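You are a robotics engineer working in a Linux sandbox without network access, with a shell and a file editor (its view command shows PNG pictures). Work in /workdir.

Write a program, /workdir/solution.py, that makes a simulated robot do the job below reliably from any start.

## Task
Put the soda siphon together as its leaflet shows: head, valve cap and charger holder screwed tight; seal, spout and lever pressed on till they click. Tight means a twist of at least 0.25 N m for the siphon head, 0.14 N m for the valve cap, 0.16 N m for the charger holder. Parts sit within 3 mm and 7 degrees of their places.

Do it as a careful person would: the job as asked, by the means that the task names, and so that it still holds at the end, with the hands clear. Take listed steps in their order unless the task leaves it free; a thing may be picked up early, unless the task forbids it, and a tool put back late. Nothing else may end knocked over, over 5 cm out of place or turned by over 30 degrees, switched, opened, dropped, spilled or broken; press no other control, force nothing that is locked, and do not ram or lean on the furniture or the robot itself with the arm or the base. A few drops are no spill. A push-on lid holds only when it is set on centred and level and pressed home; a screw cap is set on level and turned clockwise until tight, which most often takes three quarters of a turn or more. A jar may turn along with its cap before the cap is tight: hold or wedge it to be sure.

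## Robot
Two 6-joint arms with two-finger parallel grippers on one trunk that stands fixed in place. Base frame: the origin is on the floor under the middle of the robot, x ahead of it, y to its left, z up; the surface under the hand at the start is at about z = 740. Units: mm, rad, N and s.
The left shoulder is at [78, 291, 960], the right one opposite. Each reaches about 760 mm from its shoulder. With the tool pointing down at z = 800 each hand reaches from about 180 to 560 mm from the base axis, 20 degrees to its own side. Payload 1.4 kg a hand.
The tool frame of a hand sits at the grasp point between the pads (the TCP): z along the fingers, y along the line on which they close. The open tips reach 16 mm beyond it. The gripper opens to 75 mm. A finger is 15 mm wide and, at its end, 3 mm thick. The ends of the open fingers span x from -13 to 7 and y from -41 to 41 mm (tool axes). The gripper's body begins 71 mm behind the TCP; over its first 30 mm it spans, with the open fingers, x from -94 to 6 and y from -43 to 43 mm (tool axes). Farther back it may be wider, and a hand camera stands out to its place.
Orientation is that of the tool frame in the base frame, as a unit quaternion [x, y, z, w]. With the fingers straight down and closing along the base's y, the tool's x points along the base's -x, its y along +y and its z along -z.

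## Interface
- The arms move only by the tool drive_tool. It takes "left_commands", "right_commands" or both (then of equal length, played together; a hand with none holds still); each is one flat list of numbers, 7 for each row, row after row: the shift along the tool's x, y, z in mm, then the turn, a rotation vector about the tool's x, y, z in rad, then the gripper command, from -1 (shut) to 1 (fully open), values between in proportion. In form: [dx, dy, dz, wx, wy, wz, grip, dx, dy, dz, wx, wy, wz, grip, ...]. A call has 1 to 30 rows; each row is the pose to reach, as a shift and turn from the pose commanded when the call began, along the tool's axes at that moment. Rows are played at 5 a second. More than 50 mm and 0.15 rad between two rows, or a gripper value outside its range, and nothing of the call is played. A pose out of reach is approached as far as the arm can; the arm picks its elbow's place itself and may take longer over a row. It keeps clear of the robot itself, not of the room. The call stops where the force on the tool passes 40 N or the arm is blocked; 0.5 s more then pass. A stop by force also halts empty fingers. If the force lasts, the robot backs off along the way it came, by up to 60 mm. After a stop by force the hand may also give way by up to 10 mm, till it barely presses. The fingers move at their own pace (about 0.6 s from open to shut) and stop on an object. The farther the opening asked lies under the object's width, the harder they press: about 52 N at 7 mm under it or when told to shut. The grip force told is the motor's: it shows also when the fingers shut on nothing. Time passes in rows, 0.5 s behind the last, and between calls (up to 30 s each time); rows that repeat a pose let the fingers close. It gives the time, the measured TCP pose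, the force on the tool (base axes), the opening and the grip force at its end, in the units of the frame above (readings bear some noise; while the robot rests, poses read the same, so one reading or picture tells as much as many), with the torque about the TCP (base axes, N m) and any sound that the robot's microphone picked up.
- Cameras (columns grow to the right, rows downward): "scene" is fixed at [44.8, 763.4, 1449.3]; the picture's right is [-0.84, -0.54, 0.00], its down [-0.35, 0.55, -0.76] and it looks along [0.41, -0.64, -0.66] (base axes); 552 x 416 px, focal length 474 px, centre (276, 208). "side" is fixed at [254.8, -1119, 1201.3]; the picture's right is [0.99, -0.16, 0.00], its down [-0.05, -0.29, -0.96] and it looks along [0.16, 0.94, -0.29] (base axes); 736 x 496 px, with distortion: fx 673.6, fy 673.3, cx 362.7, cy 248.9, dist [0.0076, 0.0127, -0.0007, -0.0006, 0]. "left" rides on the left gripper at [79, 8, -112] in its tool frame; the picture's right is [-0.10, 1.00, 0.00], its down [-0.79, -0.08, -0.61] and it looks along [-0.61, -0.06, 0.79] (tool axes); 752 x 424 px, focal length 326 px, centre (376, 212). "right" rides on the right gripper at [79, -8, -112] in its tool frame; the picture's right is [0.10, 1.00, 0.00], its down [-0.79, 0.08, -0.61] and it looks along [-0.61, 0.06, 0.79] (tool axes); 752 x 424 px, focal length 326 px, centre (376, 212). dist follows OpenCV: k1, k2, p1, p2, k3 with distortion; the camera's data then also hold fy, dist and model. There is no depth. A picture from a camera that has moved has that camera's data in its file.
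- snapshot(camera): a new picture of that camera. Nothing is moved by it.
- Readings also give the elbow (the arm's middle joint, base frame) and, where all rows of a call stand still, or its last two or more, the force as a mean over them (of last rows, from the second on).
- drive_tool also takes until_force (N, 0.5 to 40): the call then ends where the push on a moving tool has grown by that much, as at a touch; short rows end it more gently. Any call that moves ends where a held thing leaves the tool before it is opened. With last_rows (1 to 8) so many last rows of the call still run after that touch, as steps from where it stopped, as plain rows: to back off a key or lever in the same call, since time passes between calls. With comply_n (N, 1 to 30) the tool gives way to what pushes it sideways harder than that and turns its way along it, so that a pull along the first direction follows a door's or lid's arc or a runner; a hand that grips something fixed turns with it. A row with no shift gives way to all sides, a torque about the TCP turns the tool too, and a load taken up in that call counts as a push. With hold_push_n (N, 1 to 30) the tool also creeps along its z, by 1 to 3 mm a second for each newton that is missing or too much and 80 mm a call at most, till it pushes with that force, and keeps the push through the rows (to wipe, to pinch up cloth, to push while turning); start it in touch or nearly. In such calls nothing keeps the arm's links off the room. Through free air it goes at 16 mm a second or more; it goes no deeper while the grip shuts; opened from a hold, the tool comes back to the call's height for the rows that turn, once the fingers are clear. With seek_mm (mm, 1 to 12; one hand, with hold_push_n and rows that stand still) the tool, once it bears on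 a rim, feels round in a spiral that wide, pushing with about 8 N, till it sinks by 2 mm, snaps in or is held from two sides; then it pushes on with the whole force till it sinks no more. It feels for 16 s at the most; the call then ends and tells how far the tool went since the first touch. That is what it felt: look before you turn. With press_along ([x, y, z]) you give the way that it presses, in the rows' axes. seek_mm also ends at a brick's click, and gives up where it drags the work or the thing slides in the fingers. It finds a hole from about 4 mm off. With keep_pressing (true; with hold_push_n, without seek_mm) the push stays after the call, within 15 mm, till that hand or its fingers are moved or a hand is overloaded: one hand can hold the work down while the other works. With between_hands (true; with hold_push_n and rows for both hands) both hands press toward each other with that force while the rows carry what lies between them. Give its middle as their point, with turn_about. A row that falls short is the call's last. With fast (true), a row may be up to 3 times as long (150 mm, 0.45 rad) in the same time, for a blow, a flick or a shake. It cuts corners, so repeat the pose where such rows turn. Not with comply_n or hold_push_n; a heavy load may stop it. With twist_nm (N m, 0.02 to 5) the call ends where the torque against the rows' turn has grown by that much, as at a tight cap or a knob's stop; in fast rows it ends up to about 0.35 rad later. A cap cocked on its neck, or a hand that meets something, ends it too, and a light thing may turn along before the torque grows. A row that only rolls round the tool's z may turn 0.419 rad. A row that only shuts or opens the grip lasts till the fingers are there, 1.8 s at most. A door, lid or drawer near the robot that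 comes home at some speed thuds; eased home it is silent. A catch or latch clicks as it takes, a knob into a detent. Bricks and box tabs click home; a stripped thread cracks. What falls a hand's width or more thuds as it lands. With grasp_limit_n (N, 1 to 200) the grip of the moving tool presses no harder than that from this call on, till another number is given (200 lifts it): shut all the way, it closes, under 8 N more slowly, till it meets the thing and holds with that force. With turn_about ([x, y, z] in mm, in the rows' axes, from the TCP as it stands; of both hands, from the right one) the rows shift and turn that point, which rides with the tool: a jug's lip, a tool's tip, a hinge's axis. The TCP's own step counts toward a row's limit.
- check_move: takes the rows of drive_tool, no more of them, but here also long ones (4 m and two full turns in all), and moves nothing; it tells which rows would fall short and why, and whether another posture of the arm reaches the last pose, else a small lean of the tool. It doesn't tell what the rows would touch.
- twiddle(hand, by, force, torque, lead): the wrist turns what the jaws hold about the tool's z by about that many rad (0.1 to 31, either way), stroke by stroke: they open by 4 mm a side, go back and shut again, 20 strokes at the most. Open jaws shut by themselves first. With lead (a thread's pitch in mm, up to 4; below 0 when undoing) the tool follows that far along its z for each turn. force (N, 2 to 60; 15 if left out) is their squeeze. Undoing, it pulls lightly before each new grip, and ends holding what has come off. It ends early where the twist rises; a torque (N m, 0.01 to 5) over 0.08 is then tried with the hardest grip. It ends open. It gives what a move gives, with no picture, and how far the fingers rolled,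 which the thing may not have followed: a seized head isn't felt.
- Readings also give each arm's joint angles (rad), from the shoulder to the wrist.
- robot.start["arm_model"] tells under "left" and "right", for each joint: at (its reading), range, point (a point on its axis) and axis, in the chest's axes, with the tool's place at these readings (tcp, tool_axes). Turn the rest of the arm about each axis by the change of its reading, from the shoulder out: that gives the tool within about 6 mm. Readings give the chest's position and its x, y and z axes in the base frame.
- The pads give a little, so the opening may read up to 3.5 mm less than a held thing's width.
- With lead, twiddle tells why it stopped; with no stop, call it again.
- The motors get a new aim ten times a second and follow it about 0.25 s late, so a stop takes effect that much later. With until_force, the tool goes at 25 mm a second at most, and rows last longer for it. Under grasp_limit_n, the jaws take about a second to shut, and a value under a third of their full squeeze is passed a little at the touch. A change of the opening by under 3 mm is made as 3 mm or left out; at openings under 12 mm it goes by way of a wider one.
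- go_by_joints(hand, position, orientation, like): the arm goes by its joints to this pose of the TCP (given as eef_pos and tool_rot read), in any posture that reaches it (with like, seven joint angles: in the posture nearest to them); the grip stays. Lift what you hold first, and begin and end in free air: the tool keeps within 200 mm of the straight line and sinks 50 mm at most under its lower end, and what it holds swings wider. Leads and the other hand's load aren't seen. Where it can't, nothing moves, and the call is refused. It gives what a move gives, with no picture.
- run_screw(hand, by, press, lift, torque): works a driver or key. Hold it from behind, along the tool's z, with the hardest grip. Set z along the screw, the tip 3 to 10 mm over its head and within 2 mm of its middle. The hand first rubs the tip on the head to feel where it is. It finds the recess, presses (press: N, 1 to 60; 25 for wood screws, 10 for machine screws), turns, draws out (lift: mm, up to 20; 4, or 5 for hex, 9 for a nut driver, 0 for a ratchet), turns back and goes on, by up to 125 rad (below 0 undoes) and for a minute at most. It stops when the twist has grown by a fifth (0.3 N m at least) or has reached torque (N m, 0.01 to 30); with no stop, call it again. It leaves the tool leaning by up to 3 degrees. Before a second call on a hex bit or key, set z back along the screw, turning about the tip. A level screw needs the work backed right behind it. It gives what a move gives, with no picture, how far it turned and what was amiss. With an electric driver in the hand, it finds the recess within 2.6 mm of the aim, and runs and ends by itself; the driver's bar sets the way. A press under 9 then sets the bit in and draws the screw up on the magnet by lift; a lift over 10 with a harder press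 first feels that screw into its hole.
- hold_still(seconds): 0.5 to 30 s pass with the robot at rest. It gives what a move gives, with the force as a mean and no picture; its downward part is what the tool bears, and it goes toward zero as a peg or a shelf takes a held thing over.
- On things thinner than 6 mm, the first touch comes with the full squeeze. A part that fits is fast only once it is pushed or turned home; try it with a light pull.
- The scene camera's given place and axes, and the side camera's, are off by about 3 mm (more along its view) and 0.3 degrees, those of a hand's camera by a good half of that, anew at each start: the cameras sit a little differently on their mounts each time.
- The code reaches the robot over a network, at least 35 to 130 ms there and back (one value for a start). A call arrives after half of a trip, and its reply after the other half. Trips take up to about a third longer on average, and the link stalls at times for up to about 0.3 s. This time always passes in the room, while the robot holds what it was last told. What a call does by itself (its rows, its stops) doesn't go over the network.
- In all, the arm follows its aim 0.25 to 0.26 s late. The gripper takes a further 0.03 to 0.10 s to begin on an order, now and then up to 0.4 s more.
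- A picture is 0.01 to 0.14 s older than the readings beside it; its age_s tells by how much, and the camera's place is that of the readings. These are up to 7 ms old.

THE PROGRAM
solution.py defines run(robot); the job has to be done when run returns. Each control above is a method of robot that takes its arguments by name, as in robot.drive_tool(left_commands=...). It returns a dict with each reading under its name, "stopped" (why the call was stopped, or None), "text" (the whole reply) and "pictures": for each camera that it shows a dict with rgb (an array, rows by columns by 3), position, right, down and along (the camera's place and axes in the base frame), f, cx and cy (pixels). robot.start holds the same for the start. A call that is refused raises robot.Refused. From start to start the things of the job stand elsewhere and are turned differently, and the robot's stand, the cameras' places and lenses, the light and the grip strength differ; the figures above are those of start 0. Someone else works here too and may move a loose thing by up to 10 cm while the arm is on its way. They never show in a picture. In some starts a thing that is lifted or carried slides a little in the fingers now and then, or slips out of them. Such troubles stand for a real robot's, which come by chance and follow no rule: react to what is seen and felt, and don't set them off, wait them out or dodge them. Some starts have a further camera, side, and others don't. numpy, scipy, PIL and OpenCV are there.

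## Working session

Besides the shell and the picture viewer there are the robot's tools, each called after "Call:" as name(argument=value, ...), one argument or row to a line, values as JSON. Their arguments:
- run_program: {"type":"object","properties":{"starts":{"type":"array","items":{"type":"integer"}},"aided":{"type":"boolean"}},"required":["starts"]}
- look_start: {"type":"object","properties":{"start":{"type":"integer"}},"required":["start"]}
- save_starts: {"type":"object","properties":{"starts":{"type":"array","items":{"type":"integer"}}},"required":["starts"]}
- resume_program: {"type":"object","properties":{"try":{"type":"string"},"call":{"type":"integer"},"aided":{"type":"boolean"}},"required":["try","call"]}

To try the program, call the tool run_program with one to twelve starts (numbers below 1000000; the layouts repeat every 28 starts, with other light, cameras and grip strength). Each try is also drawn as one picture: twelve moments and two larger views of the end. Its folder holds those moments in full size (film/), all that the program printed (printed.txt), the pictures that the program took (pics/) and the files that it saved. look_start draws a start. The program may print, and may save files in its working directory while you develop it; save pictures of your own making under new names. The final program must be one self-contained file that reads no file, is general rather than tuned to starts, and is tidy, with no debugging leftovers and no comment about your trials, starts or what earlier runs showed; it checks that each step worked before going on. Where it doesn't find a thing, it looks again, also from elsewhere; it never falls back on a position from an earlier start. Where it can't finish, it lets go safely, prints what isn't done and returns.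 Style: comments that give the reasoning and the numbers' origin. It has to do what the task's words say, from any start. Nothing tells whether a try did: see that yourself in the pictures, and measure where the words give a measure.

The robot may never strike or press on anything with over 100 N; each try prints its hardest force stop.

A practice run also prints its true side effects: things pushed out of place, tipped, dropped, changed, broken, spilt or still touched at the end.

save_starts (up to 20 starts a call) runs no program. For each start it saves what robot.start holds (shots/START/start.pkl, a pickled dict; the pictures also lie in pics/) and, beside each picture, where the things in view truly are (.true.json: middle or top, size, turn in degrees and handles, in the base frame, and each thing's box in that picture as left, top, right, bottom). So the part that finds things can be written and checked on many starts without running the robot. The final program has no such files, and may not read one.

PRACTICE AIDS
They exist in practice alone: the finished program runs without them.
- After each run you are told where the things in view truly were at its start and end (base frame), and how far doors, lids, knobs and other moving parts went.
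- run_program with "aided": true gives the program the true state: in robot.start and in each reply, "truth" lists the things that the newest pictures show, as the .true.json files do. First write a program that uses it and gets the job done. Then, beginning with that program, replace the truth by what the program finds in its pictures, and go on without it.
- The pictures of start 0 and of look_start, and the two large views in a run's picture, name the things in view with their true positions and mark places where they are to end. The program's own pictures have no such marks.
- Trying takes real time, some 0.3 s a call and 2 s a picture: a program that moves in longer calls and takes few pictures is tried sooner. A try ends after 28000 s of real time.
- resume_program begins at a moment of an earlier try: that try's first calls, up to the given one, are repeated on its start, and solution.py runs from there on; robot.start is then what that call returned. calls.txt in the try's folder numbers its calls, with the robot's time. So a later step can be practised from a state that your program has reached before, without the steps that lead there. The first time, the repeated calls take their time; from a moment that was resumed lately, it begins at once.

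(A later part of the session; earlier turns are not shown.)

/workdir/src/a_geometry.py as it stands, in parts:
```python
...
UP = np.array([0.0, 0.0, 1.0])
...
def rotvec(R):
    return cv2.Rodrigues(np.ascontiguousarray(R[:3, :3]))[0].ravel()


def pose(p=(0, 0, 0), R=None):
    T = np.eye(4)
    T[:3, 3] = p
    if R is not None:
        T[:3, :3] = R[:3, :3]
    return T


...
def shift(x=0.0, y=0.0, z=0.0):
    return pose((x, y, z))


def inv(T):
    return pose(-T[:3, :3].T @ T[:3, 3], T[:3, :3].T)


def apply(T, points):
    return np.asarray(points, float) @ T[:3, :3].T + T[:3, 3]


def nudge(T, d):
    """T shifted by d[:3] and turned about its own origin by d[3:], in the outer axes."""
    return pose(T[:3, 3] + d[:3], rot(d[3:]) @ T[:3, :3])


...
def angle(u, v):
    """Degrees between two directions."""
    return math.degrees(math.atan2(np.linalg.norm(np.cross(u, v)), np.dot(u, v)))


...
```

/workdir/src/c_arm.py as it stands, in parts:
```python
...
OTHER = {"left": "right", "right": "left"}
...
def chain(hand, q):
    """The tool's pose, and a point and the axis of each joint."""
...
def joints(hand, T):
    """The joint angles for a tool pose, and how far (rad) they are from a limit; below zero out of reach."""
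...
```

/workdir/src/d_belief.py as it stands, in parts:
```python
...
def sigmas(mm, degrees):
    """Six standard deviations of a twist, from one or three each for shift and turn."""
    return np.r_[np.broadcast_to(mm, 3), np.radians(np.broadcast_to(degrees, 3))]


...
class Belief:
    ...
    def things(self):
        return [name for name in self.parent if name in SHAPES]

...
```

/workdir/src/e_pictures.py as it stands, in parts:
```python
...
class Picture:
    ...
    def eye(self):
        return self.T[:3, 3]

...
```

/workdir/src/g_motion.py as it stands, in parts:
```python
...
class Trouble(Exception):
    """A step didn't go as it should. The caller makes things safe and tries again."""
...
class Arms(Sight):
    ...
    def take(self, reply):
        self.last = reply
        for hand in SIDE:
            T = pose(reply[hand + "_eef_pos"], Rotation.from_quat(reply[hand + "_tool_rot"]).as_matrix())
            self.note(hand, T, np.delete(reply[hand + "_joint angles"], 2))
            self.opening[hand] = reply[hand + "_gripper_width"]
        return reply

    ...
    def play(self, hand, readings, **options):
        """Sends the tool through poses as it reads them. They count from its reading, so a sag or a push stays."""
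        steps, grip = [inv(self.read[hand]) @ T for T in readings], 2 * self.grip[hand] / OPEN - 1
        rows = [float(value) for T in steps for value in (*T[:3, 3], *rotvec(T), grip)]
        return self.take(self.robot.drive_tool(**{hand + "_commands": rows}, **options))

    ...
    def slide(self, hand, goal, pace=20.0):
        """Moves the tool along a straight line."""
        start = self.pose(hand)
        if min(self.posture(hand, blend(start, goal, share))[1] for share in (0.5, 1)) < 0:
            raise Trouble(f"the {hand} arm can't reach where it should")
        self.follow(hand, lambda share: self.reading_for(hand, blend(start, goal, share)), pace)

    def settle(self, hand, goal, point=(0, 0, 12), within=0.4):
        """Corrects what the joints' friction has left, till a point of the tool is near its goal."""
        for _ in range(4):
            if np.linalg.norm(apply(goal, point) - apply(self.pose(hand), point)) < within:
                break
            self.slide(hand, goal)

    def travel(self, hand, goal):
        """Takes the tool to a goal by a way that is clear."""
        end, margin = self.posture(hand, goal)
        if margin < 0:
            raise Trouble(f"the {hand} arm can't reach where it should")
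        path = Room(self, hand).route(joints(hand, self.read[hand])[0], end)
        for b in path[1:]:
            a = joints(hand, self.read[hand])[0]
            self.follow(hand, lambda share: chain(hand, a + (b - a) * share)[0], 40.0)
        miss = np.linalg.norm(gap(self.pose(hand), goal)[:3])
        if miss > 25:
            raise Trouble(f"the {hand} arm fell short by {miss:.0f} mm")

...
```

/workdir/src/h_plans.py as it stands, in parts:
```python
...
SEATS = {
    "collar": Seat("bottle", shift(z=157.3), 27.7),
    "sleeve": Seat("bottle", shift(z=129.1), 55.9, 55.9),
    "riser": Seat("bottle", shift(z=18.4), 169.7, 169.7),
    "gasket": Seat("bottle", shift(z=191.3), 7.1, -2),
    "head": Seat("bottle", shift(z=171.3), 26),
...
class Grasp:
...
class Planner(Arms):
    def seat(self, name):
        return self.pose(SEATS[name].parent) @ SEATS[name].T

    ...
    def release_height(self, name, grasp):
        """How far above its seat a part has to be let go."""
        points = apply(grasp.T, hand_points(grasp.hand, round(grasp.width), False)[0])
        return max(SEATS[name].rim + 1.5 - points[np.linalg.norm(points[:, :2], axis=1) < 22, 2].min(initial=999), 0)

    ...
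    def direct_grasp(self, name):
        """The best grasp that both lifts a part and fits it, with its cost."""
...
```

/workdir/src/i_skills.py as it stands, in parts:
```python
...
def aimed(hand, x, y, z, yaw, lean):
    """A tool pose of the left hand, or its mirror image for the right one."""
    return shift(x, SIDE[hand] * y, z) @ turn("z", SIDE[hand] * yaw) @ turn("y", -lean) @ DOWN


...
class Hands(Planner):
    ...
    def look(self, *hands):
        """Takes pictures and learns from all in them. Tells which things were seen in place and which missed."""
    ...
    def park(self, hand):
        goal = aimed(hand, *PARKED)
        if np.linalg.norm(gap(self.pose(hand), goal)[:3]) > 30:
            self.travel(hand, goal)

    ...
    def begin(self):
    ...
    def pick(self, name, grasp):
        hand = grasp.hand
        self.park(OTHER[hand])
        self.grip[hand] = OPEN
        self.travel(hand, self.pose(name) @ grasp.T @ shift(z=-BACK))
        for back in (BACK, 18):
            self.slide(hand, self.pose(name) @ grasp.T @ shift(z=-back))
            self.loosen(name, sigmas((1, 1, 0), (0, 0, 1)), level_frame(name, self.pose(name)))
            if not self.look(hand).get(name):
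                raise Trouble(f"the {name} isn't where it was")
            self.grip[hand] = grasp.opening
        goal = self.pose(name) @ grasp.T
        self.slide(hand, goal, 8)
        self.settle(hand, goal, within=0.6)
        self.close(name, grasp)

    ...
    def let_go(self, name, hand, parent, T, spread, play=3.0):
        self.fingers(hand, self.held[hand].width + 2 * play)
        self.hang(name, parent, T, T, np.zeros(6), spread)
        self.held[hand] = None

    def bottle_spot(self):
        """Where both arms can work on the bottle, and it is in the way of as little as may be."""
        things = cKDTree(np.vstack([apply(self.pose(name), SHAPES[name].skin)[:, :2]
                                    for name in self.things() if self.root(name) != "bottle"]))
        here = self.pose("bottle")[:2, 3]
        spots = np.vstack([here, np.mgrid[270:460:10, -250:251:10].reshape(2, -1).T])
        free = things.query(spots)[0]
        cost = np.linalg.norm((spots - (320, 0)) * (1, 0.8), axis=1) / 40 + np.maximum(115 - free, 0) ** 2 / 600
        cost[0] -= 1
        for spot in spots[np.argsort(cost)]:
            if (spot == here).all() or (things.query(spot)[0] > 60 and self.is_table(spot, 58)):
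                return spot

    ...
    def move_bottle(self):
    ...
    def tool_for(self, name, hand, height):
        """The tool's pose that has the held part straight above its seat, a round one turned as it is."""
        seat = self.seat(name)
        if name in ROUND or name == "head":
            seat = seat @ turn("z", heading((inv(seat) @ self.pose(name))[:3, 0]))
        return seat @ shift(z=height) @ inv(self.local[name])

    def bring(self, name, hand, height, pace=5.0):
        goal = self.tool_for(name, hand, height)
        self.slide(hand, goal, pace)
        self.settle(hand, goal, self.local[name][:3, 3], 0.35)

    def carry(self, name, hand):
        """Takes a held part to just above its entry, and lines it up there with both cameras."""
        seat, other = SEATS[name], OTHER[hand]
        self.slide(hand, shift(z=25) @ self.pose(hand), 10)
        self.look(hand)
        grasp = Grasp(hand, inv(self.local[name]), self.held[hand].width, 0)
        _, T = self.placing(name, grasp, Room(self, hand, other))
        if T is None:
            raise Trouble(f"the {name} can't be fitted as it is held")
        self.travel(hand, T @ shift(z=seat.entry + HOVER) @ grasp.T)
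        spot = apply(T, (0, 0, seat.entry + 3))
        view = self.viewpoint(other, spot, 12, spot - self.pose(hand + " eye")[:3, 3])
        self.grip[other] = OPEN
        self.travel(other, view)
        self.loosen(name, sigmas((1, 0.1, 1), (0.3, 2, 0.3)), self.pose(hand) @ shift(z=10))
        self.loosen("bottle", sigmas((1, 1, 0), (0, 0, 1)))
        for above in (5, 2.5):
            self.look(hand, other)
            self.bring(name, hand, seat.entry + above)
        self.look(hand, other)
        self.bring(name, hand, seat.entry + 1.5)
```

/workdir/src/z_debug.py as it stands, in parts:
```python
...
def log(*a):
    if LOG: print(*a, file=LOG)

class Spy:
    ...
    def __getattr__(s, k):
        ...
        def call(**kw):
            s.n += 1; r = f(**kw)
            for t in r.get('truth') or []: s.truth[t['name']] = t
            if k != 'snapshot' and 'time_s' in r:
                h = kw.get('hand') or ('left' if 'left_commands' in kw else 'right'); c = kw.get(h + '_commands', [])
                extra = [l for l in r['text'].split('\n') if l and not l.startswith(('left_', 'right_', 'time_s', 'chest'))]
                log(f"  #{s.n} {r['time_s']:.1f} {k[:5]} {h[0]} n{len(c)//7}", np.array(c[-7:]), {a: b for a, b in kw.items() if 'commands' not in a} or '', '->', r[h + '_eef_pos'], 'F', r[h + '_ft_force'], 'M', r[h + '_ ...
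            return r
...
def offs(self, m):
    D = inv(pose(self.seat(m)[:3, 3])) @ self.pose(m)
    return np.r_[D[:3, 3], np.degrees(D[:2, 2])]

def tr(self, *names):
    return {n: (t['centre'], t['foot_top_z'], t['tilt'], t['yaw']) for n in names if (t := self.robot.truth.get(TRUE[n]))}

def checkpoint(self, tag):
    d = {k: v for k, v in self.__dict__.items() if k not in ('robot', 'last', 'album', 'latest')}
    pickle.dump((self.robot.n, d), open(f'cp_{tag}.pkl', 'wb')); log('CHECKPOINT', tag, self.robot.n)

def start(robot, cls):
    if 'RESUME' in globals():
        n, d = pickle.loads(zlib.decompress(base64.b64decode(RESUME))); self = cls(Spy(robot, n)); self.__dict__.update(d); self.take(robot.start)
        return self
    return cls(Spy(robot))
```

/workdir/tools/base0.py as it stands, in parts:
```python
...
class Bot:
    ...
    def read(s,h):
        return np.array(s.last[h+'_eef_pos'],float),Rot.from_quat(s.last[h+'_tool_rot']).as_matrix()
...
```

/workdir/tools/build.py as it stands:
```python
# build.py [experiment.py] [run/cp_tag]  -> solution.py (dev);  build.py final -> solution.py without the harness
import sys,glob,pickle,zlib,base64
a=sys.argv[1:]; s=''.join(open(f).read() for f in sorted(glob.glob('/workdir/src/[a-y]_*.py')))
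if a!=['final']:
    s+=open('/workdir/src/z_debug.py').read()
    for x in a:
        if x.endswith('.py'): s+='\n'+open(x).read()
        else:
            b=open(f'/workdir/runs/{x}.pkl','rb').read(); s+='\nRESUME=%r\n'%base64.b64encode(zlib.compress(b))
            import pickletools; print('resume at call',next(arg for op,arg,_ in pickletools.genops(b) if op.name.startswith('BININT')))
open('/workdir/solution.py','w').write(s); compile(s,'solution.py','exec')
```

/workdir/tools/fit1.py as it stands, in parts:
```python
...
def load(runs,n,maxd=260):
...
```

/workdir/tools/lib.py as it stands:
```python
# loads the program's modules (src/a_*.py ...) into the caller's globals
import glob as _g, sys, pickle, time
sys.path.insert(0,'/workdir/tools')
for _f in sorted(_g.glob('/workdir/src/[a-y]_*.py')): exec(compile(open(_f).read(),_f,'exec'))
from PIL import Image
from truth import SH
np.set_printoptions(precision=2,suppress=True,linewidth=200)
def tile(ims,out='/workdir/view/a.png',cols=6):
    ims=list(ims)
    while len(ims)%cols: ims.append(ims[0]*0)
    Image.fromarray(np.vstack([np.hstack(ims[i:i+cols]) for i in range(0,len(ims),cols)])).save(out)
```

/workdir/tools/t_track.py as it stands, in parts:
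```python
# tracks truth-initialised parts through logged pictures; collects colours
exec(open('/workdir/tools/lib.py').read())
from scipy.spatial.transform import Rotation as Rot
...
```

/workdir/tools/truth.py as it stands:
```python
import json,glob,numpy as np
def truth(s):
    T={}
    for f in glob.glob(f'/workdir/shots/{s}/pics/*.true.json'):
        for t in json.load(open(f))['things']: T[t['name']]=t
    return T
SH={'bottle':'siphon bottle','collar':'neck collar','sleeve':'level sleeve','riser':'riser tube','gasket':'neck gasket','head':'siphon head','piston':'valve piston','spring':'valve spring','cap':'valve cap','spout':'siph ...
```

Call:
run_program(
  starts=[2800],
  aided=true,
)

```text
start 2800: the program crashed; ended at 143 s after 64 calls; force stops 0; side effects: sf collar is still touched; picture: runs/012_start2800/film.png
truly, at the start (base frame, mm): siphon bottle middle [414.0, 175.0, 832.0], turned -50.0 degrees; neck collar middle [268.0, 306.0, 744.0], turned 5.0 degrees; level sleeve middle [406.0, 418.0, 754.0], turned 26.0 degrees; riser tube middle [625.0, 243.0, 750.0], turned 33.0 degrees; neck gasket middle [377.0, 481.0, 743.0], turned -98.0 degrees; valve piston middle [412.0, -286.0, 758.0], turned -124.0 degrees; valve spring middle [593.0, 129.0, 746.0], turned 56.0 degrees; gas charger middle [307.0, 192.0, 772.0], turned -24.0 degrees; siphon head middle [495.0, -74.0, 771.0], turned 64.0 degrees; valve cap middle [370.0, -206.0, 747.0], turned -4.0 degrees; inlet seal middle [483.0, -239.0, 745.0], turned -167.0 degrees; charger holder middle [367.0, 54.0, 756.0], turned 75.0 degrees; siphon spout middle [320.0, -51.0, 747.0], turned -79.0 degrees; siphon lever middle [299.0, -182.0, 749.0], turned 74.0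 degrees; draining block middle [526.0, 340.0, 759.0], turned -90.0 degrees
truly, at the end (base frame, mm): siphon bottle middle [414.0, 175.0, 832.0], turned -50.0 degrees; neck collar middle [413.0, 175.0, 930.0], turned 22.0 degrees; level sleeve middle [406.0, 418.0, 754.0], turned 26.0 degrees; riser tube middle [625.0, 243.0, 750.0], turned 33.0 degrees; neck gasket middle [377.0, 481.0, 743.0], turned -98.0 degrees; valve piston middle [412.0, -286.0, 758.0], turned -124.0 degrees; valve spring middle [593.0, 129.0, 746.0], turned 56.0 degrees; gas charger middle [307.0, 192.0, 772.0], turned -24.0 degrees; siphon head middle [495.0, -74.0, 771.0], turned 64.0 degrees; valve cap middle [370.0, -206.0, 747.0], turned -4.0 degrees; inlet seal middle [483.0, -239.0, 745.0], turned -167.0 degrees; charger holder middle [367.0, 54.0, 756.0], turned 75.0 degrees; siphon spout middle [320.0, -51.0, 747.0], turned -79.0 degrees; siphon lever middle [299.0, -182.0, 749.0], turned 74.0 degrees; draining block middle [526.0, 340.0, 759.0], turned -90.0 degrees; leaflet middle [802.0, 77.0, 873.0], turned -89.0 degrees
found ['head', 'collar', 'gasket', 'block', 'riser', 'holder', 'bottle', 'seal', 'cap', 'lever', 'piston', 'sleeve', 'charger', 'spout', 'spring', 'leaflet'] 77
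bottle [412.15 175.39 740.01] {'bottle': ([414.0, 175.0, 832.0], [740.0, 925.0], 0, -50.0)} 77
collar 2.264422875802757 ('left', 56, 9.999999999999998, np.float64(-0.17364817766693033)) 84
Traceback (most recent call last):
  File "solution.py", line 1609, in run
    self.pick(name,g); h=g.hand; self.carry(name,h); checkpoint(self,name+'_gate')
                                                     ~~~~~~~~~~^^^^^^^^^^^^^^^^^^^
  File "solution.py", line 1594, in checkpoint
    pickle.dump((self.robot.n, d), open(f'cp_{tag}.pkl', 'wb')); log('CHECKPOINT', tag, self.robot.n)
    ~~~~~~~~~~~^^^^^^^^^^^^^^^^^^^^^^^^^^^^^^^^^^^^^^^^^^^^^^^^
_pickle.PicklingError: Can't pickle <class '<run_path>.Grasp'>: import of module '<run_path>' failed
```

```bash
cd /workdir; python - <<'E'
s=open('src/z_debug.py').read()
s=s.replace("""    pickle.dump((self.robot.n, d), open(f'cp_""","""    d['held'] = {h: g and g.__dict__ for h, g in self.held.items()}
    pickle.dump((self.robot.n, d), open(f'cp_""")
s=s.replace("""self.take(robot.start)
        return""","""self.take(robot.start)
        self.held = {h: g and Grasp(**g) for h, g in self.held.items()}
        return""")
open('src/z_debug.py','w').write(s)
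E
cat > tools/ov.py <<'E'
# ov.py RUN n1 n2 ... [-c part[:size]] [-r]  tiles overlay pictures (cropped round a part); -r raw pictures
exec(open('/workdir/tools/lib.py').read())
import os,glob
a=sys.argv[1:]; run=glob.glob(f'/workdir/runs/{a[0]}*')[0]; part=None; raw='-r' in a; a=[x for x in a if x!='-r']
if '-c' in a: i=a.index('-c'); part=a[i+1]; del a[i:i+2]
ims=[]
for n in map(int,a[1:]):
    hand,T,P,G,seen=pickle.load(open(f'{run}/o{n:04d}.pkl','rb'))
    im=np.array(Image.open(f'{run}/o{n:04d}.jpg'))
    if raw: im=cv2.resize(np.array(Image.open(glob.glob(f'{run}/pics/{n:03d}_*.png')[0]).convert('RGB')),None,fx=2,fy=2,interpolation=cv2.INTER_CUBIC)[::-1,::-1]
    if part:
        nm,sz=(part+':100').split(':')[:2]; p=apply(inv(T),P[nm][:3,3]+(0,0,0) if nm!='bottle' else P[nm][:3,3]+(0,0,185)); u=np.array([1504,848])-2*(np.array([376,212])+326.2*p[:2]/p[2]); s=float(sz)/p[2]*652/500
        im=cv2.warpAffine(np.ascontiguousarray(im),np.array([[s,0,u[0]-250*s],[0,s,u[1]-250*s]]),(500,500),flags=cv2.INTER_CUBIC|cv2.WARP_INVERSE_MAP)
    else: im=cv2.resize(im,(752,424),interpolation=cv2.INTER_AREA)
    im=np.ascontiguousarray(im); cv2.putText(im,f'{n}{hand[0]}',(5,20),0,.6,(255,255,0),2); ims.append(im)
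if os.path.exists('/workdir/view/a.png'): os.remove('/workdir/view/a.png')
tile(ims,cols=min(len(ims),3 if part else 2))
E
tail -36 runs/012_start2800/log.txt | cut -c1-260; tail -2 runs/012_start2800/calls.txt
```

```text
CHECKPOINT collar 29
  #30 101.8 drive l n21 [145.64 -78.72 198.01   0.26   0.08   1.38   1.  ]  -> [258.2, 315.8, 802.1] F [2.5, -0.1, -0.9] M [0.01, 0.03, 0.04] w 75.0 0.1 ["left joints allow a turn about the tool's z of: [1.047, -2.618]"]
  #31 102.9 drive l n2 [ 0.82 -1.24 -0.33  0.01 -0.    0.01  1.  ]  -> [257.3, 316.2, 802.1] F [2.5, -0.8, -1.6] M [0.03, 0.01, 0.02] w 75.0 0.1 ["left joints allow a turn about the tool's z of: [0.873, -2.618]"]
  #32 look l seen collar block holder sleeve charger 
  #33 104.7 drive l n4 [-5.54  2.27 27.2  -0.   -0.01  0.01  0.87]  -> [265.1, 309.9, 776.8] F [-0.3, 1.8, 1.4] M [0.01, 0.02, -0.01] w 69.9 0.0 ["left joints allow a turn about the tool's z of: [1.047, -2.793]"]
  #34 look l seen collar block bottle sleeve charger 
  #35 106.7 drive l n5 [-0.67 -0.48 18.61 -0.   -0.   -0.01  0.87]  -> [267.9, 306.7, 759.0] F [-0.9, 1.3, 1.8] M [-0.01, 0.03, -0.02] w 69.9 0.0 ["left joints allow a turn about the tool's z of: [1.047, -0.524]"]
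  #36 107.7 drive l n2 [ 1.15 -0.32  0.41 -0.    0.    0.    0.87]  -> [267.0, 307.6, 758.0] F [-0.4, -0.1, 2.5] M [0.0, 0.01, -0.01] w 69.9 0.2 ["left joints allow a turn about the tool's z of: [1.047, -0.524]"]
  #37 109.5 drive l n3 [ 0.  0.  0.  0.  0.  0. -1.] {'grasp_limit_n': 30} -> [267.1, 307.5, 758.1] F [-1.1, -0.5, 0.4] M [0.0, -0.02, 0.01] w 54.8 30.7 ["left joints allow a turn about the tool's z of: [1.222, -0.524]"]
  #38 111.1 drive l n5 [ -3.84   0.58 -25.08  -0.    -0.    -0.    -1.  ]  -> [266.6, 307.4, 782.1] F [0.7, -0.8, -2.6] M [0.0, -0.03, -0.01] w 54.8 30.7 ["left joints allow a turn about the tool's z of: [1.222, -2.967]"]
  #39 look l seen collar block bottle sleeve charger  | collar rel [-149.91  131.98 -133.45    0.08   -0.42] sd [4.18 4.9  0.34 0.23 0.22 4.63]
  #40 115.4 drive l n11 [ -21.14    1.68 -208.38    0.      0.      0.     -1.  ]  -> [258.5, 314.6, 990.6] F [0.1, -1.3, -2.5] M [0.03, -0.04, 0.03] w 54.8 30.8 ["left joints allow a turn about the tool's z of: [1.222, -3.316]"]
  #41 118.2 drive l n11 [-201.9    31.81   64.92   -0.06   -0.02   -0.29   -1.  ]  -> [416.7, 173.3, 960.1] F [-4.4, 2.2, -1.2] M [-0.06, -0.04, -0.06] w 54.8 30.6 ["left joints allow a turn about the tool's z of: [1.92, -2.269]"]
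  #42 121.9 drive r n13 [  8.63 303.41  94.1   -0.51   0.07   0.24   1.  ]  -> [463.9, -176.0, 940.5] F [-1.1, -0.6, 2.1] M [-0.05, 0.06, 0.04] w 75.0 0.1 ["right joints allow a turn about the tool's z of: [1.047, -3.142]"]
  #43 125.1 drive r n13 [257.28  99.19  91.74  -0.19   0.52   0.25   1.  ]  -> [368.6, 91.4, 881.7] F [-0.9, -0.4, 1.2] M [-0.04, 0.02, 0.01] w 75.0 0.1 ["right joints allow a turn about the tool's z of: [0.349, -3.84]"]
  #44 look l seen collar block riser holder bottle lever spout  | collar rel [ 2.54 -1.44 44.38 -0.12  0.45] sd [0.21 0.24 0.37 0.22 0.22 4.74]
  #45 look r seen collar block holder bottle charger spring  | collar rel [ 2.4  -1.29 44.6   0.04  0.47] sd [0.15 0.13 0.12 0.11 0.13 2.62]
  #46 127.5 drive l n5 [ 4.75 -0.61 11.23 -0.01  0.    0.   -1.  ]  -> [413.2, 174.3, 946.7] F [5.3, -1.4, 0.2] M [-0.04, 0.06, -0.05] w 54.8 30.7 ["left joints allow a turn about the tool's z of: [1.92, -2.269]"]
  #47 128.5 drive l n2 [-1.34  0.67 -1.32 -0.   -0.01 -0.   -1.  ]  -> [414.6, 174.5, 947.9] F [4.5, -0.9, 0.2] M [0.0, 0.06, 0.0] w 54.8 30.3 ["left joints allow a turn about the tool's z of: [1.92, -2.269]"]
  #48 129.5 drive l n2 [-0.11 -0.3  -0.33  0.01  0.    0.   -1.  ]  -> [415.2, 174.2, 949.5] F [-4.0, 1.5, -0.8] M [-0.01, 0.01, 0.01] w 54.8 30.8 ["left joints allow a turn about the tool's z of: [1.745, -2.269]"]
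  #49 130.5 drive l n2 [ 0.83 -0.42  1.13  0.    0.01  0.   -1.  ]  -> [415.2, 173.9, 949.1] F [-3.7, 2.7, -2.5] M [-0.01, -0.04, -0.02] w 54.8 30.9 ["left joints allow a turn about the tool's z of: [1.745, -2.269]"]
  #50 131.5 drive l n2 [ 0.92 -0.16  0.73  0.   -0.    0.   -1.  ]  -> [413.1, 175.2, 947.4] F [4.7, -1.4, 1.4] M [0.07, 0.04, 0.05] w 54.8 30.9 ["left joints allow a turn about the tool's z of: [1.745, -2.269]"]
  #51 look l seen collar block riser holder bottle spout  | collar rel [-1.59  0.95 31.5   0.46 -0.26] sd [0.13 0.14 0.16 0.11 0.12 2.6 ]
  #52 look r seen collar block holder charger spring | MISSED bottle spout | collar rel [-1.46  0.88 31.54  0.45 -0.29] sd [0.12 0.11 0.11 0.09 0.1  2.59]
  #53 133.3 drive l n2 [-1.35  0.05  1.59  0.   -0.01 -0.   -1.  ]  -> [414.8, 174.2, 947.1] F [1.5, 0.2, 1.1] M [0.04, 0.0, -0.04] w 54.8 30.9 ["left joints allow a turn about the tool's z of: [1.745, -2.269]"]
  #54 134.3 drive l n2 [ 0.54 -0.06  0.96  0.   -0.   -0.   -1.  ]  -> [415.0, 174.5, 945.2] F [4.0, -0.9, 0.6] M [0.03, 0.04, 0.02] w 54.8 30.8 ["left joints allow a turn about the tool's z of: [1.745, -2.269]"]
  #55 135.3 drive l n2 [ 0.2  -0.38 -0.9   0.   -0.   -0.   -1.  ]  -> [414.8, 174.8, 945.4] F [3.9, -1.8, 0.4] M [0.05, -0.01, 0.0] w 54.8 30.5 ["left joints allow a turn about the tool's z of: [1.745, -2.269]"]
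  #56 136.3 drive l n2 [-0.09 -0.53 -0.63 -0.    0.    0.   -1.  ]  -> [415.0, 173.4, 947.0] F [-2.6, 1.3, -1.6] M [-0.01, -0.03, 0.02] w 54.8 31.2 ["left joints allow a turn about the tool's z of: [1.745, -2.269]"]
  #57 137.3 drive l n2 [ 1.14  0.49  0.8   0.    0.01 -0.   -1.  ]  -> [414.2, 174.3, 946.0] F [0.3, -0.3, -0.7] M [0.01, 0.01, 0.02] w 54.8 31.4 ["left joints allow a turn about the tool's z of: [1.745, -2.269]"]
  #58 look l seen collar block riser holder bottle spout  | collar rel [-0.33 -0.87 30.34 -0.04  0.3 ] sd [0.11 0.12 0.14 0.08 0.09 2.58]
  #59 look r seen collar block holder charger spring | MISSED bottle spout | collar rel [-0.25 -0.9  30.39 -0.05  0.29] sd [0.1  0.09 0.11 0.07 0.08 2.58]
  #60 139.1 drive l n2 [ 0.43  0.84  1.15 -0.    0.    0.   -1.  ]  -> [414.0, 173.9, 945.3] F [-3.0, 1.3, -0.5] M [-0.02, 0.0, -0.04] w 54.8 30.6 ["left joints allow a turn about the tool's z of: [1.745, -2.269]"]
  #61 140.1 drive l n2 [ 0.36  1.29  0.46  0.    0.   -0.   -1.  ]  -> [414.5, 175.1, 945.2] F [-1.1, 0.3, 0.2] M [-0.05, -0.01, -0.01] w 54.8 31.4 ["left joints allow a turn about the tool's z of: [1.745, -2.269]"]
  #62 141.1 drive l n2 [ 0.08  0.01  0.39 -0.    0.    0.   -1.  ]  -> [414.5, 175.1, 945.2] F [-2.2, 0.1, 0.1] M [-0.02, 0.05, 0.03] w 54.8 31.1 ["left joints allow a turn about the tool's z of: [1.745, -2.269]"]
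  #63 142.1 drive l n2 [ 0.08  0.01  0.39 -0.    0.    0.   -1.  ]  -> [414.8, 175.3, 944.2] F [-1.4, 1.0, 0.7] M [-0.01, 0.02, 0.03] w 54.8 31.3 ["left joints allow a turn about the tool's z of: [1.745, -2.269]"]
  #64 143.1 drive l n2 [ 0.04 -0.3  -0.62 -0.   -0.    0.   -1.  ]  -> [413.9, 175.5, 943.9] F [2.7, -1.9, 1.2] M [-0.03, 0.02, 0.0] w 54.8 30.9 ["left joints allow a turn about the tool's z of: [1.745, -2.443]"]
63 142.1 s drive_tool
64 143.1 s drive_tool
```

```bash
cd /workdir; sed -i "s/startswith(('left_', 'right_', 'time_s', 'chest'))/startswith(('left_', 'right_', 'time_s', 'chest', 'left joints allow', 'right joints allow'))/" src/z_debug.py; python tools/ov.py 012 32 34 58 59
```

```text
(no output)
```

View /workdir/view/a.png

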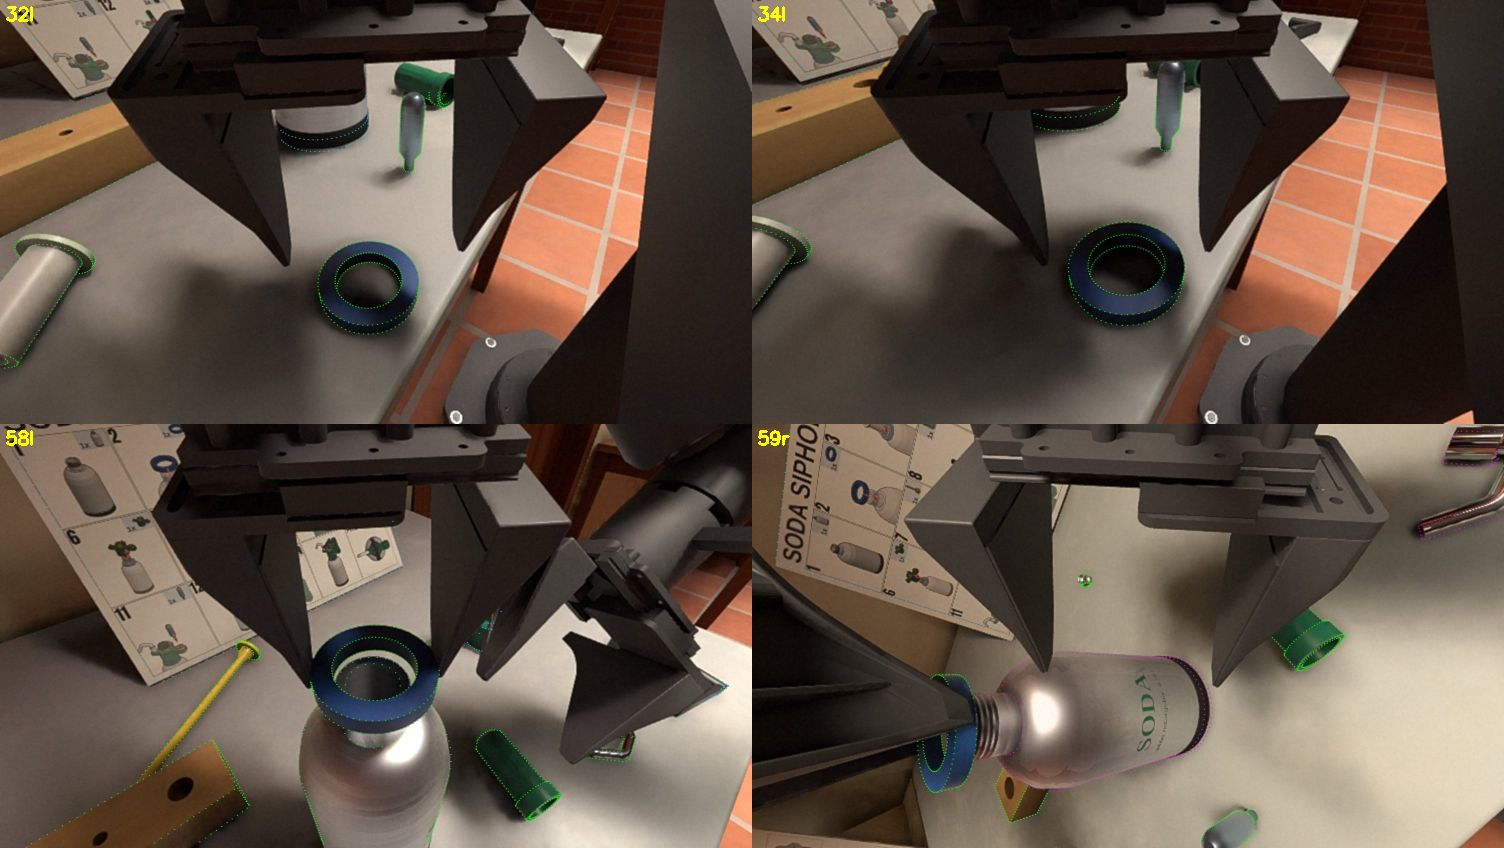

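```bash
cd /workdir; cat > tools/e2.py <<'E'
def run(robot):
    self=start(robot,Hands); h='left'; rng=np.random.default_rng(1)
    x,y,z=self.read['right'][:3,3]; self.slide('right',pose((min(x,400),y,990),self.read['right']))
    x,y,z=self.read[h][:3,3]; self.slide(h,pose((min(x,380),y,max(z,1000)),self.read[h])); self.park('right')
    data=[]
    for base in (aimed(h,340,60,1010,-40,20),aimed(h,340,0,1040,-47,85)):
        self.travel(h,base); cmd=[self.read[h]]
        def go(Ts):
            rows=[float(v) for T in Ts for v in (*(inv(cmd[0])@T)[:3,3],*rotvec(inv(cmd[0])@T),1)]
            r=self.take(self.robot.drive_tool(left_commands=rows)); cmd[0]=Ts[-1]
            data.append((Ts,self.read[h],self.q[h],r['left_ft_force'],r['left_ft_torque'],r['time_s']))
            return apply(self.read[h],(0,0,15))-apply(Ts[-1],(0,0,15))
        def dith(T,amps,rep):
            q=joints(h,T)[0]; return [chain(h,q+a*np.array([3,3,4,9,9,9])*1e-3)[0] for a in amps for _ in range(rep)]
        S={'fast8':lambda T:[T]*2,'slow8':lambda T:[shift(z=z)@T for z in range(7,-1,-1)]+[T],
           'crawl':lambda T:[shift(z=z)@T for z in np.arange(4,-.01,-.25)],
           'dith1':lambda T:dith(T,(2,-1.5,1.1,-.8,.5,-.3,0,0),1),'dith2':lambda T:dith(T,(2,-1.6,1.3,-1,.8,-.6,.4,-.2,0),2),
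           'dith3':lambda T:dith(T,[*(3*(-.87)**np.arange(20)),0],1)}
        for k,f in S.items():
            E=[];D=[]
            for i in range(10):
                T=nudge(base,np.r_[rng.normal(0,3,3),0,0,0]); go([shift(z=8)@T]*2); E.append(go(f(T)))
                if i<4: go([shift(z=8)@T]*2); D.append(go(f(T))-E[-1])
            print(k,'mean',np.mean(E,0),'sd',np.std(E,0),'repeat',np.sqrt(np.mean(np.square(D),0)))
        for j in (0,1,2,3,4):
            q=joints(h,base)[0]; go([base]*3); out=[]; st=(.5,.5,.7,1.5,1.5)[j]*1e-3
            for i in list(range(0,16))+list(range(16,-1,-1)):
                go([chain(h,q+np.eye(6)[j]*i*st)[0]]); out.append(round(1e3*(joints(h,self.read[h])[0]-q)[j],1))
            print('J',j+1,st,*out)
    pickle.dump(data,open('data.pkl','wb'))
E
python tools/build.py tools/e2.py
```

```text
(no output)
```

Call:
run_program(
  starts=[2801],
  aided=true,
)

```text
start 2801: the program ran to its end; ended at 961 s after 682 calls; force stops 0; side effects: none; picture: runs/013_start2801/film.png
truly, at the start (base frame, mm): siphon bottle middle [635.0, -179.0, 832.0], turned 83.0 degrees; neck collar middle [742.0, 85.0, 744.0], turned 178.0 degrees; level sleeve middle [508.0, -121.0, 769.0], turned -152.0 degrees; riser tube middle [402.0, 187.0, 750.0], turned -109.0 degrees; neck gasket middle [402.0, 97.0, 743.0], turned 80.0 degrees; valve piston middle [420.0, -201.0, 758.0], turned 92.0 degrees; valve spring middle [607.0, -40.0, 746.0], turned 52.0 degrees; gas charger middle [504.0, -26.0, 772.0], turned 30.0 degrees; siphon head middle [507.0, -296.0, 771.0], turned -12.0 degrees; valve cap middle [488.0, -182.0, 747.0], turned 117.0 degrees; inlet seal middle [373.0, -148.0, 745.0], turned -134.0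 degrees; charger holder middle [587.0, -401.0, 756.0], turned 97.0 degrees; siphon spout middle [338.0, -243.0, 747.0], turned -103.0 degrees; siphon lever middle [354.0, -383.0, 749.0], turned 81.0 degrees; walnut fudge bar middle [476.0, 460.0, 748.0], turned 4.0 degrees; brown mailer right inner wall middle [434.0, 589.0, 741.0], turned to 0.0 degrees (shut 90.0, open 0.0)
truly, at the end (base frame, mm): siphon bottle middle [635.0, -179.0, 832.0], turned 83.0 degrees; neck collar middle [742.0, 85.0, 744.0], turned 178.0 degrees; level sleeve middle [508.0, -121.0, 769.0], turned -152.0 degrees; riser tube middle [402.0, 187.0, 750.0], turned -109.0 degrees; neck gasket middle [402.0, 97.0, 743.0], turned 80.0 degrees; valve piston middle [420.0, -201.0, 758.0], turned 92.0 degrees; valve spring middle [607.0, -40.0, 746.0], turned 52.0 degrees; gas charger middle [504.0, -26.0, 772.0], turned 30.0 degrees; siphon head middle [507.0, -296.0, 771.0], turned -12.0 degrees; valve cap middle [488.0, -182.0, 747.0], turned 117.0 degrees; inlet seal middle [373.0, -148.0, 745.0], turned -134.0 degrees; charger holder middle [587.0, -401.0, 756.0], turned 97.0 degrees; siphon spout middle [338.0, -243.0, 747.0], turned -103.0 degrees; siphon lever middle [354.0, -383.0, 749.0], turned 81.0 degrees; draining block middle [576.0, 90.0, 759.0], turned -90.0 degrees
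truly, parts that move: brown mailer right inner wall turns from 90 (shut) to 0 (open) degrees: 0 at the start, 0 to 0 on the way, 0 at the end
0.12 0.58 0.8 ]
slow8 mean [ 0.21  0.84 -0.41] sd [0.34 0.37 0.53] repeat [0.52 0.31 0.77]
crawl mean [ 0.51  0.68 -0.19] sd [0.38 0.35 0.42] repeat [0.7  0.54 0.82]
dith1 mean [ 1.32 -0.68  0.97] sd [0.59 0.43 0.4 ] repeat [0.44 0.74 0.56]
dith2 mean [ 1.38 -0.41  0.59] sd [0.42 0.5  0.47] repeat [0.52 1.15 1.09]
dith3 mean [ 1.92 -0.96  1.37] sd [0.25 0.23 0.26] repeat [0.42 0.66 0.54]
J 1 0.0005 0.5 2.7 2.9 1.6 3.6 3.8 3.8 3.8 3.8 4.9 5.2 5.4 6.6 6.6 7.6 7.6 8.7 7.6 7.4 7.9 7.3 7.3 6.7 4.2 4.2 4.2 4.4 4.4 4.2 3.8 2.8 2.8 1.4
J 2 0.0005 8.8 8.8 8.8 8.8 6.7 8.7 9.1 9.1 8.0 8.0 8.9 12.0 12.3 12.3 12.3 12.7 12.0 12.2 11.9 11.9 13.3 13.3 11.8 13.6 11.6 11.5 11.8 11.9 11.9 13.1 12.6 10.6 10.2
J 3 0.0007 -16.2 -14.4 -14.0 -16.6 -16.3 -8.2 -7.4 -7.4 -0.6 -0.2 -0.2 3.7 -1.6 -2.1 -1.6 -1.6 -1.6 -1.6 -1.6 -5.0 -4.7 -8.2 -8.6 -9.0 -9.0 -9.8 -8.7 -6.6 -6.6 -8.5 -9.7 -12.5 -15.7
J 4 0.0015 8.5 8.5 7.3 6.9 6.7 7.4 7.4 7.4 7.3 17.1 17.3 16.8 16.7 26.0 25.5 25.1 27.5 27.0 27.0 26.7 25.4 26.7 27.3 27.3 19.0 18.9 15.8 16.5 18.2 18.2 6.1 5.6 5.8
J 5 0.0015 1.6 1.6 2.2 2.2 2.0 2.0 8.7 12.2 11.2 10.8 10.8 10.8 19.7 19.4 20.2 20.2 21.1 21.1 22.3 22.8 22.7 21.2 21.2 21.5 14.8 14.8 14.8 14.8 11.5 12.2 12.5 12.5 5.2
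fast8 mean [-0.    0.35 -0.68] sd [0.43 0.36 0.66] repeat [0.25 0.61 0.5 ]
slow8 mean [-0.09 -0.68 -1.01] sd [0.32 0.24 0.46] repeat [0.66 0.88 0.65]
crawl mean [-0.17 -0.62 -0.94] sd [0.36 0.44 0.32] repeat [0.54 0.53 0.43]
dith1 mean [-0.18 -0.79 -1.23] sd [0.42 0.32 0.62] repeat [0.69 0.56 0.72]
dith2 mean [ 0.06 -0.7  -1.09] sd [0.39 0.38 0.77] repeat [0.31 0.73 0.93]
dith3 mean [ 0.17 -0.7  -1.57] sd [0.37 0.35 0.38] repeat [0.58 0.46 0.56]
J 1 0.0005 1.8 1.8 0.3 1.4 -0.0 -0.0 7.7 8.0 8.0 6.8 6.8 7.1 9.2 4.1 3.2 4.3 5.6 5.6 5.6 3.0 3.3 1.8 2.4 0.3 0.1 -0.2 -0.2 -0.5 -1.1 -4.2 -4.5 -3.9 -4.2
J 2 0.0005 5.3 5.6 5.6 7.9 7.9 13.2 13.0 13.0 13.2 11.9 13.6 13.7 17.3 17.5 16.6 16.4 16.4 17.9 18.1 17.7 17.7 17.5 17.3 17.1 14.9 14.7 14.8 14.1 13.8 11.5 11.1 7.5 7.6
J 3 0.0007 2.3 2.3 2.4 2.9 2.9 4.6 7.4 7.6 7.8 10.0 13.0 13.3 14.3 14.1 17.6 19.0 19.2 19.7 19.7 19.1 15.4 14.7 13.5 12.7 12.7 13.1 12.6 9.6 9.3 8.2 8.5 8.7 8.7
J 4 0.0015 -19.2 -19.7 -15.7 -16.4 -18.7 -14.8 -14.4 -14.0 -12.7 -12.8 -8.1 -10.7 -6.7 -9.4 -1.3 -1.5 -4.3 -5.9 -5.9 -3.0 -3.0 -1.2 -3.5 0.6 2.9 3.1 -6.8 -1.4 -0.9 -17.9 -18.0 -15.2 -17.9
J 5 0.0015 -3.4 -3.4 -3.4 -4.7 -4.7 4.3 4.6 4.6 -1.0 -0.7 5.7 14.2 14.4 17.0 11.6 23.0 25.5 25.7 22.6 22.6 22.6 12.0 16.3 16.0 13.8 8.7 8.7 10.8 10.8 4.1 4.9 3.4 3.4
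```

```bash
cd /workdir; export OPENBLAS_NUM_THREADS=1; cat > /tmp/k.py <<'E'
exec(open('/workdir/tools/lib.py').read())
D=pickle.load(open('runs/013_start2801/data.pkl','rb'))
for part in (D[:len(D)//2],D[len(D)//2:]):
    E=[];Tq=[]
    for Ts,R,q,F,M,t in part:
        qq=joints('left',R)[0]; T,p,a=chain('left',qq)
        E.append(joints('left',Ts[-1])[0]-qq); Tq.append((np.cross(a,T[:3,3]-p)/1000)@F+a@M)
    E=np.array(E);Tq=np.array(Tq)
    print('err sd mrad',E.std(0)*1e3,'tau sd',Tq.std(0),'mean',Tq.mean(0))
    print(' Kp',np.array([np.polyfit(E[:,j],Tq[:,j],1)[0] for j in range(6)]),'corr',np.array([np.corrcoef(E[:,j],Tq[:,j])[0,1] for j in range(6)]))
E
python /tmp/k.py
```

```text
err sd mrad [1.46 3.87 7.61 5.45 2.77 2.83] tau sd [0.21 0.47 1.06 0.74 0.1  0.04] mean [ 0.01  0.1   0.08  0.01 -0.    0.  ]
 Kp [ 0.77 19.74 -2.81 27.19  1.   -5.38] corr [ 0.01  0.16 -0.02  0.2   0.03 -0.37]
err sd mrad [2.46 2.68 3.31 6.46 4.58 1.17] tau sd [0.27 0.62 0.78 0.37 0.11 0.04] mean [-0.02  0.2   0.25  0.12  0.01  0.  ]
 Kp [ 21.21 -62.46 -84.44  24.2   -0.36  -4.94] corr [ 0.19 -0.27 -0.36  0.42 -0.02 -0.15]
```

```bash
cd /workdir; python - <<'E'
s=open('src/g_motion.py').read()
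a=s.index('    def settle('); b=s.index('    def travel(')
s=s[:a]+'''    def step(self, hand, way, pace=3.0, **options):
        """Shifts the tool from where it was last sent, without turning it."""
        count = min(int(np.linalg.norm(way) / pace) + 1, 28)
        shares = [*np.arange(1, count + 1) / count, 1]
        return self.play(hand, [pose(share * np.array(way)) @ self.read[hand] for share in shares], **options)

    def settle(self, hand, goal, point=(0, 0, 12), within=0.5):
        """Brings a point of the tool near its goal.

        Friction lets each move land some 0.4 mm off by chance, so only a share of each miss is made up for.
        """
        for _ in range(6):
            miss = apply(goal, point) - apply(self.pose(hand), point)
            if np.linalg.norm(miss * (1, 1, 0.6)) < within:
                break
            self.step(hand, miss * np.interp(np.linalg.norm(miss), (1, 3), (0.5, 0.9)))

'''+s[b:]
open('src/g_motion.py','w').write(s)
s=open('src/i_skills.py').read()
s=s.replace("self.settle(hand, goal, within=0.6)","self.settle(hand, goal, within=0.7)")
a=s.index('    def bring('); b=s.index('    def carry(')
s=s[:a]+'''    def height(self, name):
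        """How far a part is above its seat."""
        return (inv(self.seat(name)) @ self.pose(name))[2, 3]

    def line_up(self, name, hand, height, aside=(0, 0), within=0.5):
        self.settle(hand, shift(*aside) @ self.tool_for(name, hand, height), self.local[name][:3, 3], within)

'''+s[b:]
a=s.index('        for above in (5, 2.5):')
s=s[:a]+'''        self.look(hand, other)
        self.slide(hand, self.tool_for(name, hand, seat.entry + 4), 5)
        self.line_up(name, hand, seat.entry + 3, within=1)
        self.look(hand, other)

    def enter(self, name, hand):
        """Pecks the held part into its seat, a little farther aside each time that it stays on the rim."""
        entry = SEATS[name].entry
        for peck in range(12):
            aside = 0.4 * math.sqrt(max(peck - 1, 0)) * np.array([math.cos(2.4 * peck), math.sin(2.4 * peck)])
            self.line_up(name, hand, entry + 1.8, aside)
            self.step(hand, (0, 0, -6), 1.5)
            log('peck', name, peck, offs(self, name), entry)
            if self.height(name) < entry - 2.3:
                return
            self.step(hand, (0, 0, 6))
        raise Trouble(f"the {name} doesn't go in")
'''
open('src/i_skills.py','w').write(s)
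E
cat > tools/e1.py <<'E'
def run(robot):
    self=start(robot,Hands); t0=time.time()
    if 'RESUME' not in globals():
        self.begin(); print('found',len(self.things()),round(time.time()-t0)); checkpoint(self,'begin')
        self.move_bottle(); print('bottle',self.pose('bottle')[:3,3],tr(self,'bottle'),round(time.time()-t0))
    for name in ('collar','sleeve','riser','gasket','head'):
        checkpoint(self,name)
        cost,g=self.direct_grasp(name); print(name,round(cost,1),g and (g.hand,g.width,round(angle(g.T[:3,2],-UP)),round(g.T[2,0],1)),round(time.time()-t0))
        self.pick(name,g); h=g.hand; self.carry(name,h); checkpoint(self,name+'_gate')
        low=self.release_height(name,Grasp(h,inv(self.local[name]),g.width,0)); e=SEATS[name].entry
        self.enter(name,h); print('  in',offs(self,name),'low',round(low,1))
        if name=='head': break
        self.slide(h,self.tool_for(name,h,low+.5),8)
        self.look(h,OTHER[h]); print('  ',offs(self,name),tr(self,name))
        self.let_go(name,h,'bottle',self.seat(name),sigmas(1,(1,1,1)))
        self.slide(h,self.pose(h)@shift(z=-35)); self.look(h,OTHER[h]); print('  end',offs(self,name),tr(self,name))
    checkpoint(self,'end')
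E
sed -i 's/np.maximum(115 - free, 0) \*\* 2 \/ 600/np.maximum(110 - free, 0) ** 2 \/ 900/; s/cost\[0\] -= 1$/cost[0] -= 0.5/' src/i_skills.py; python tools/build.py tools/e1.py
```

```text
(no output)
```

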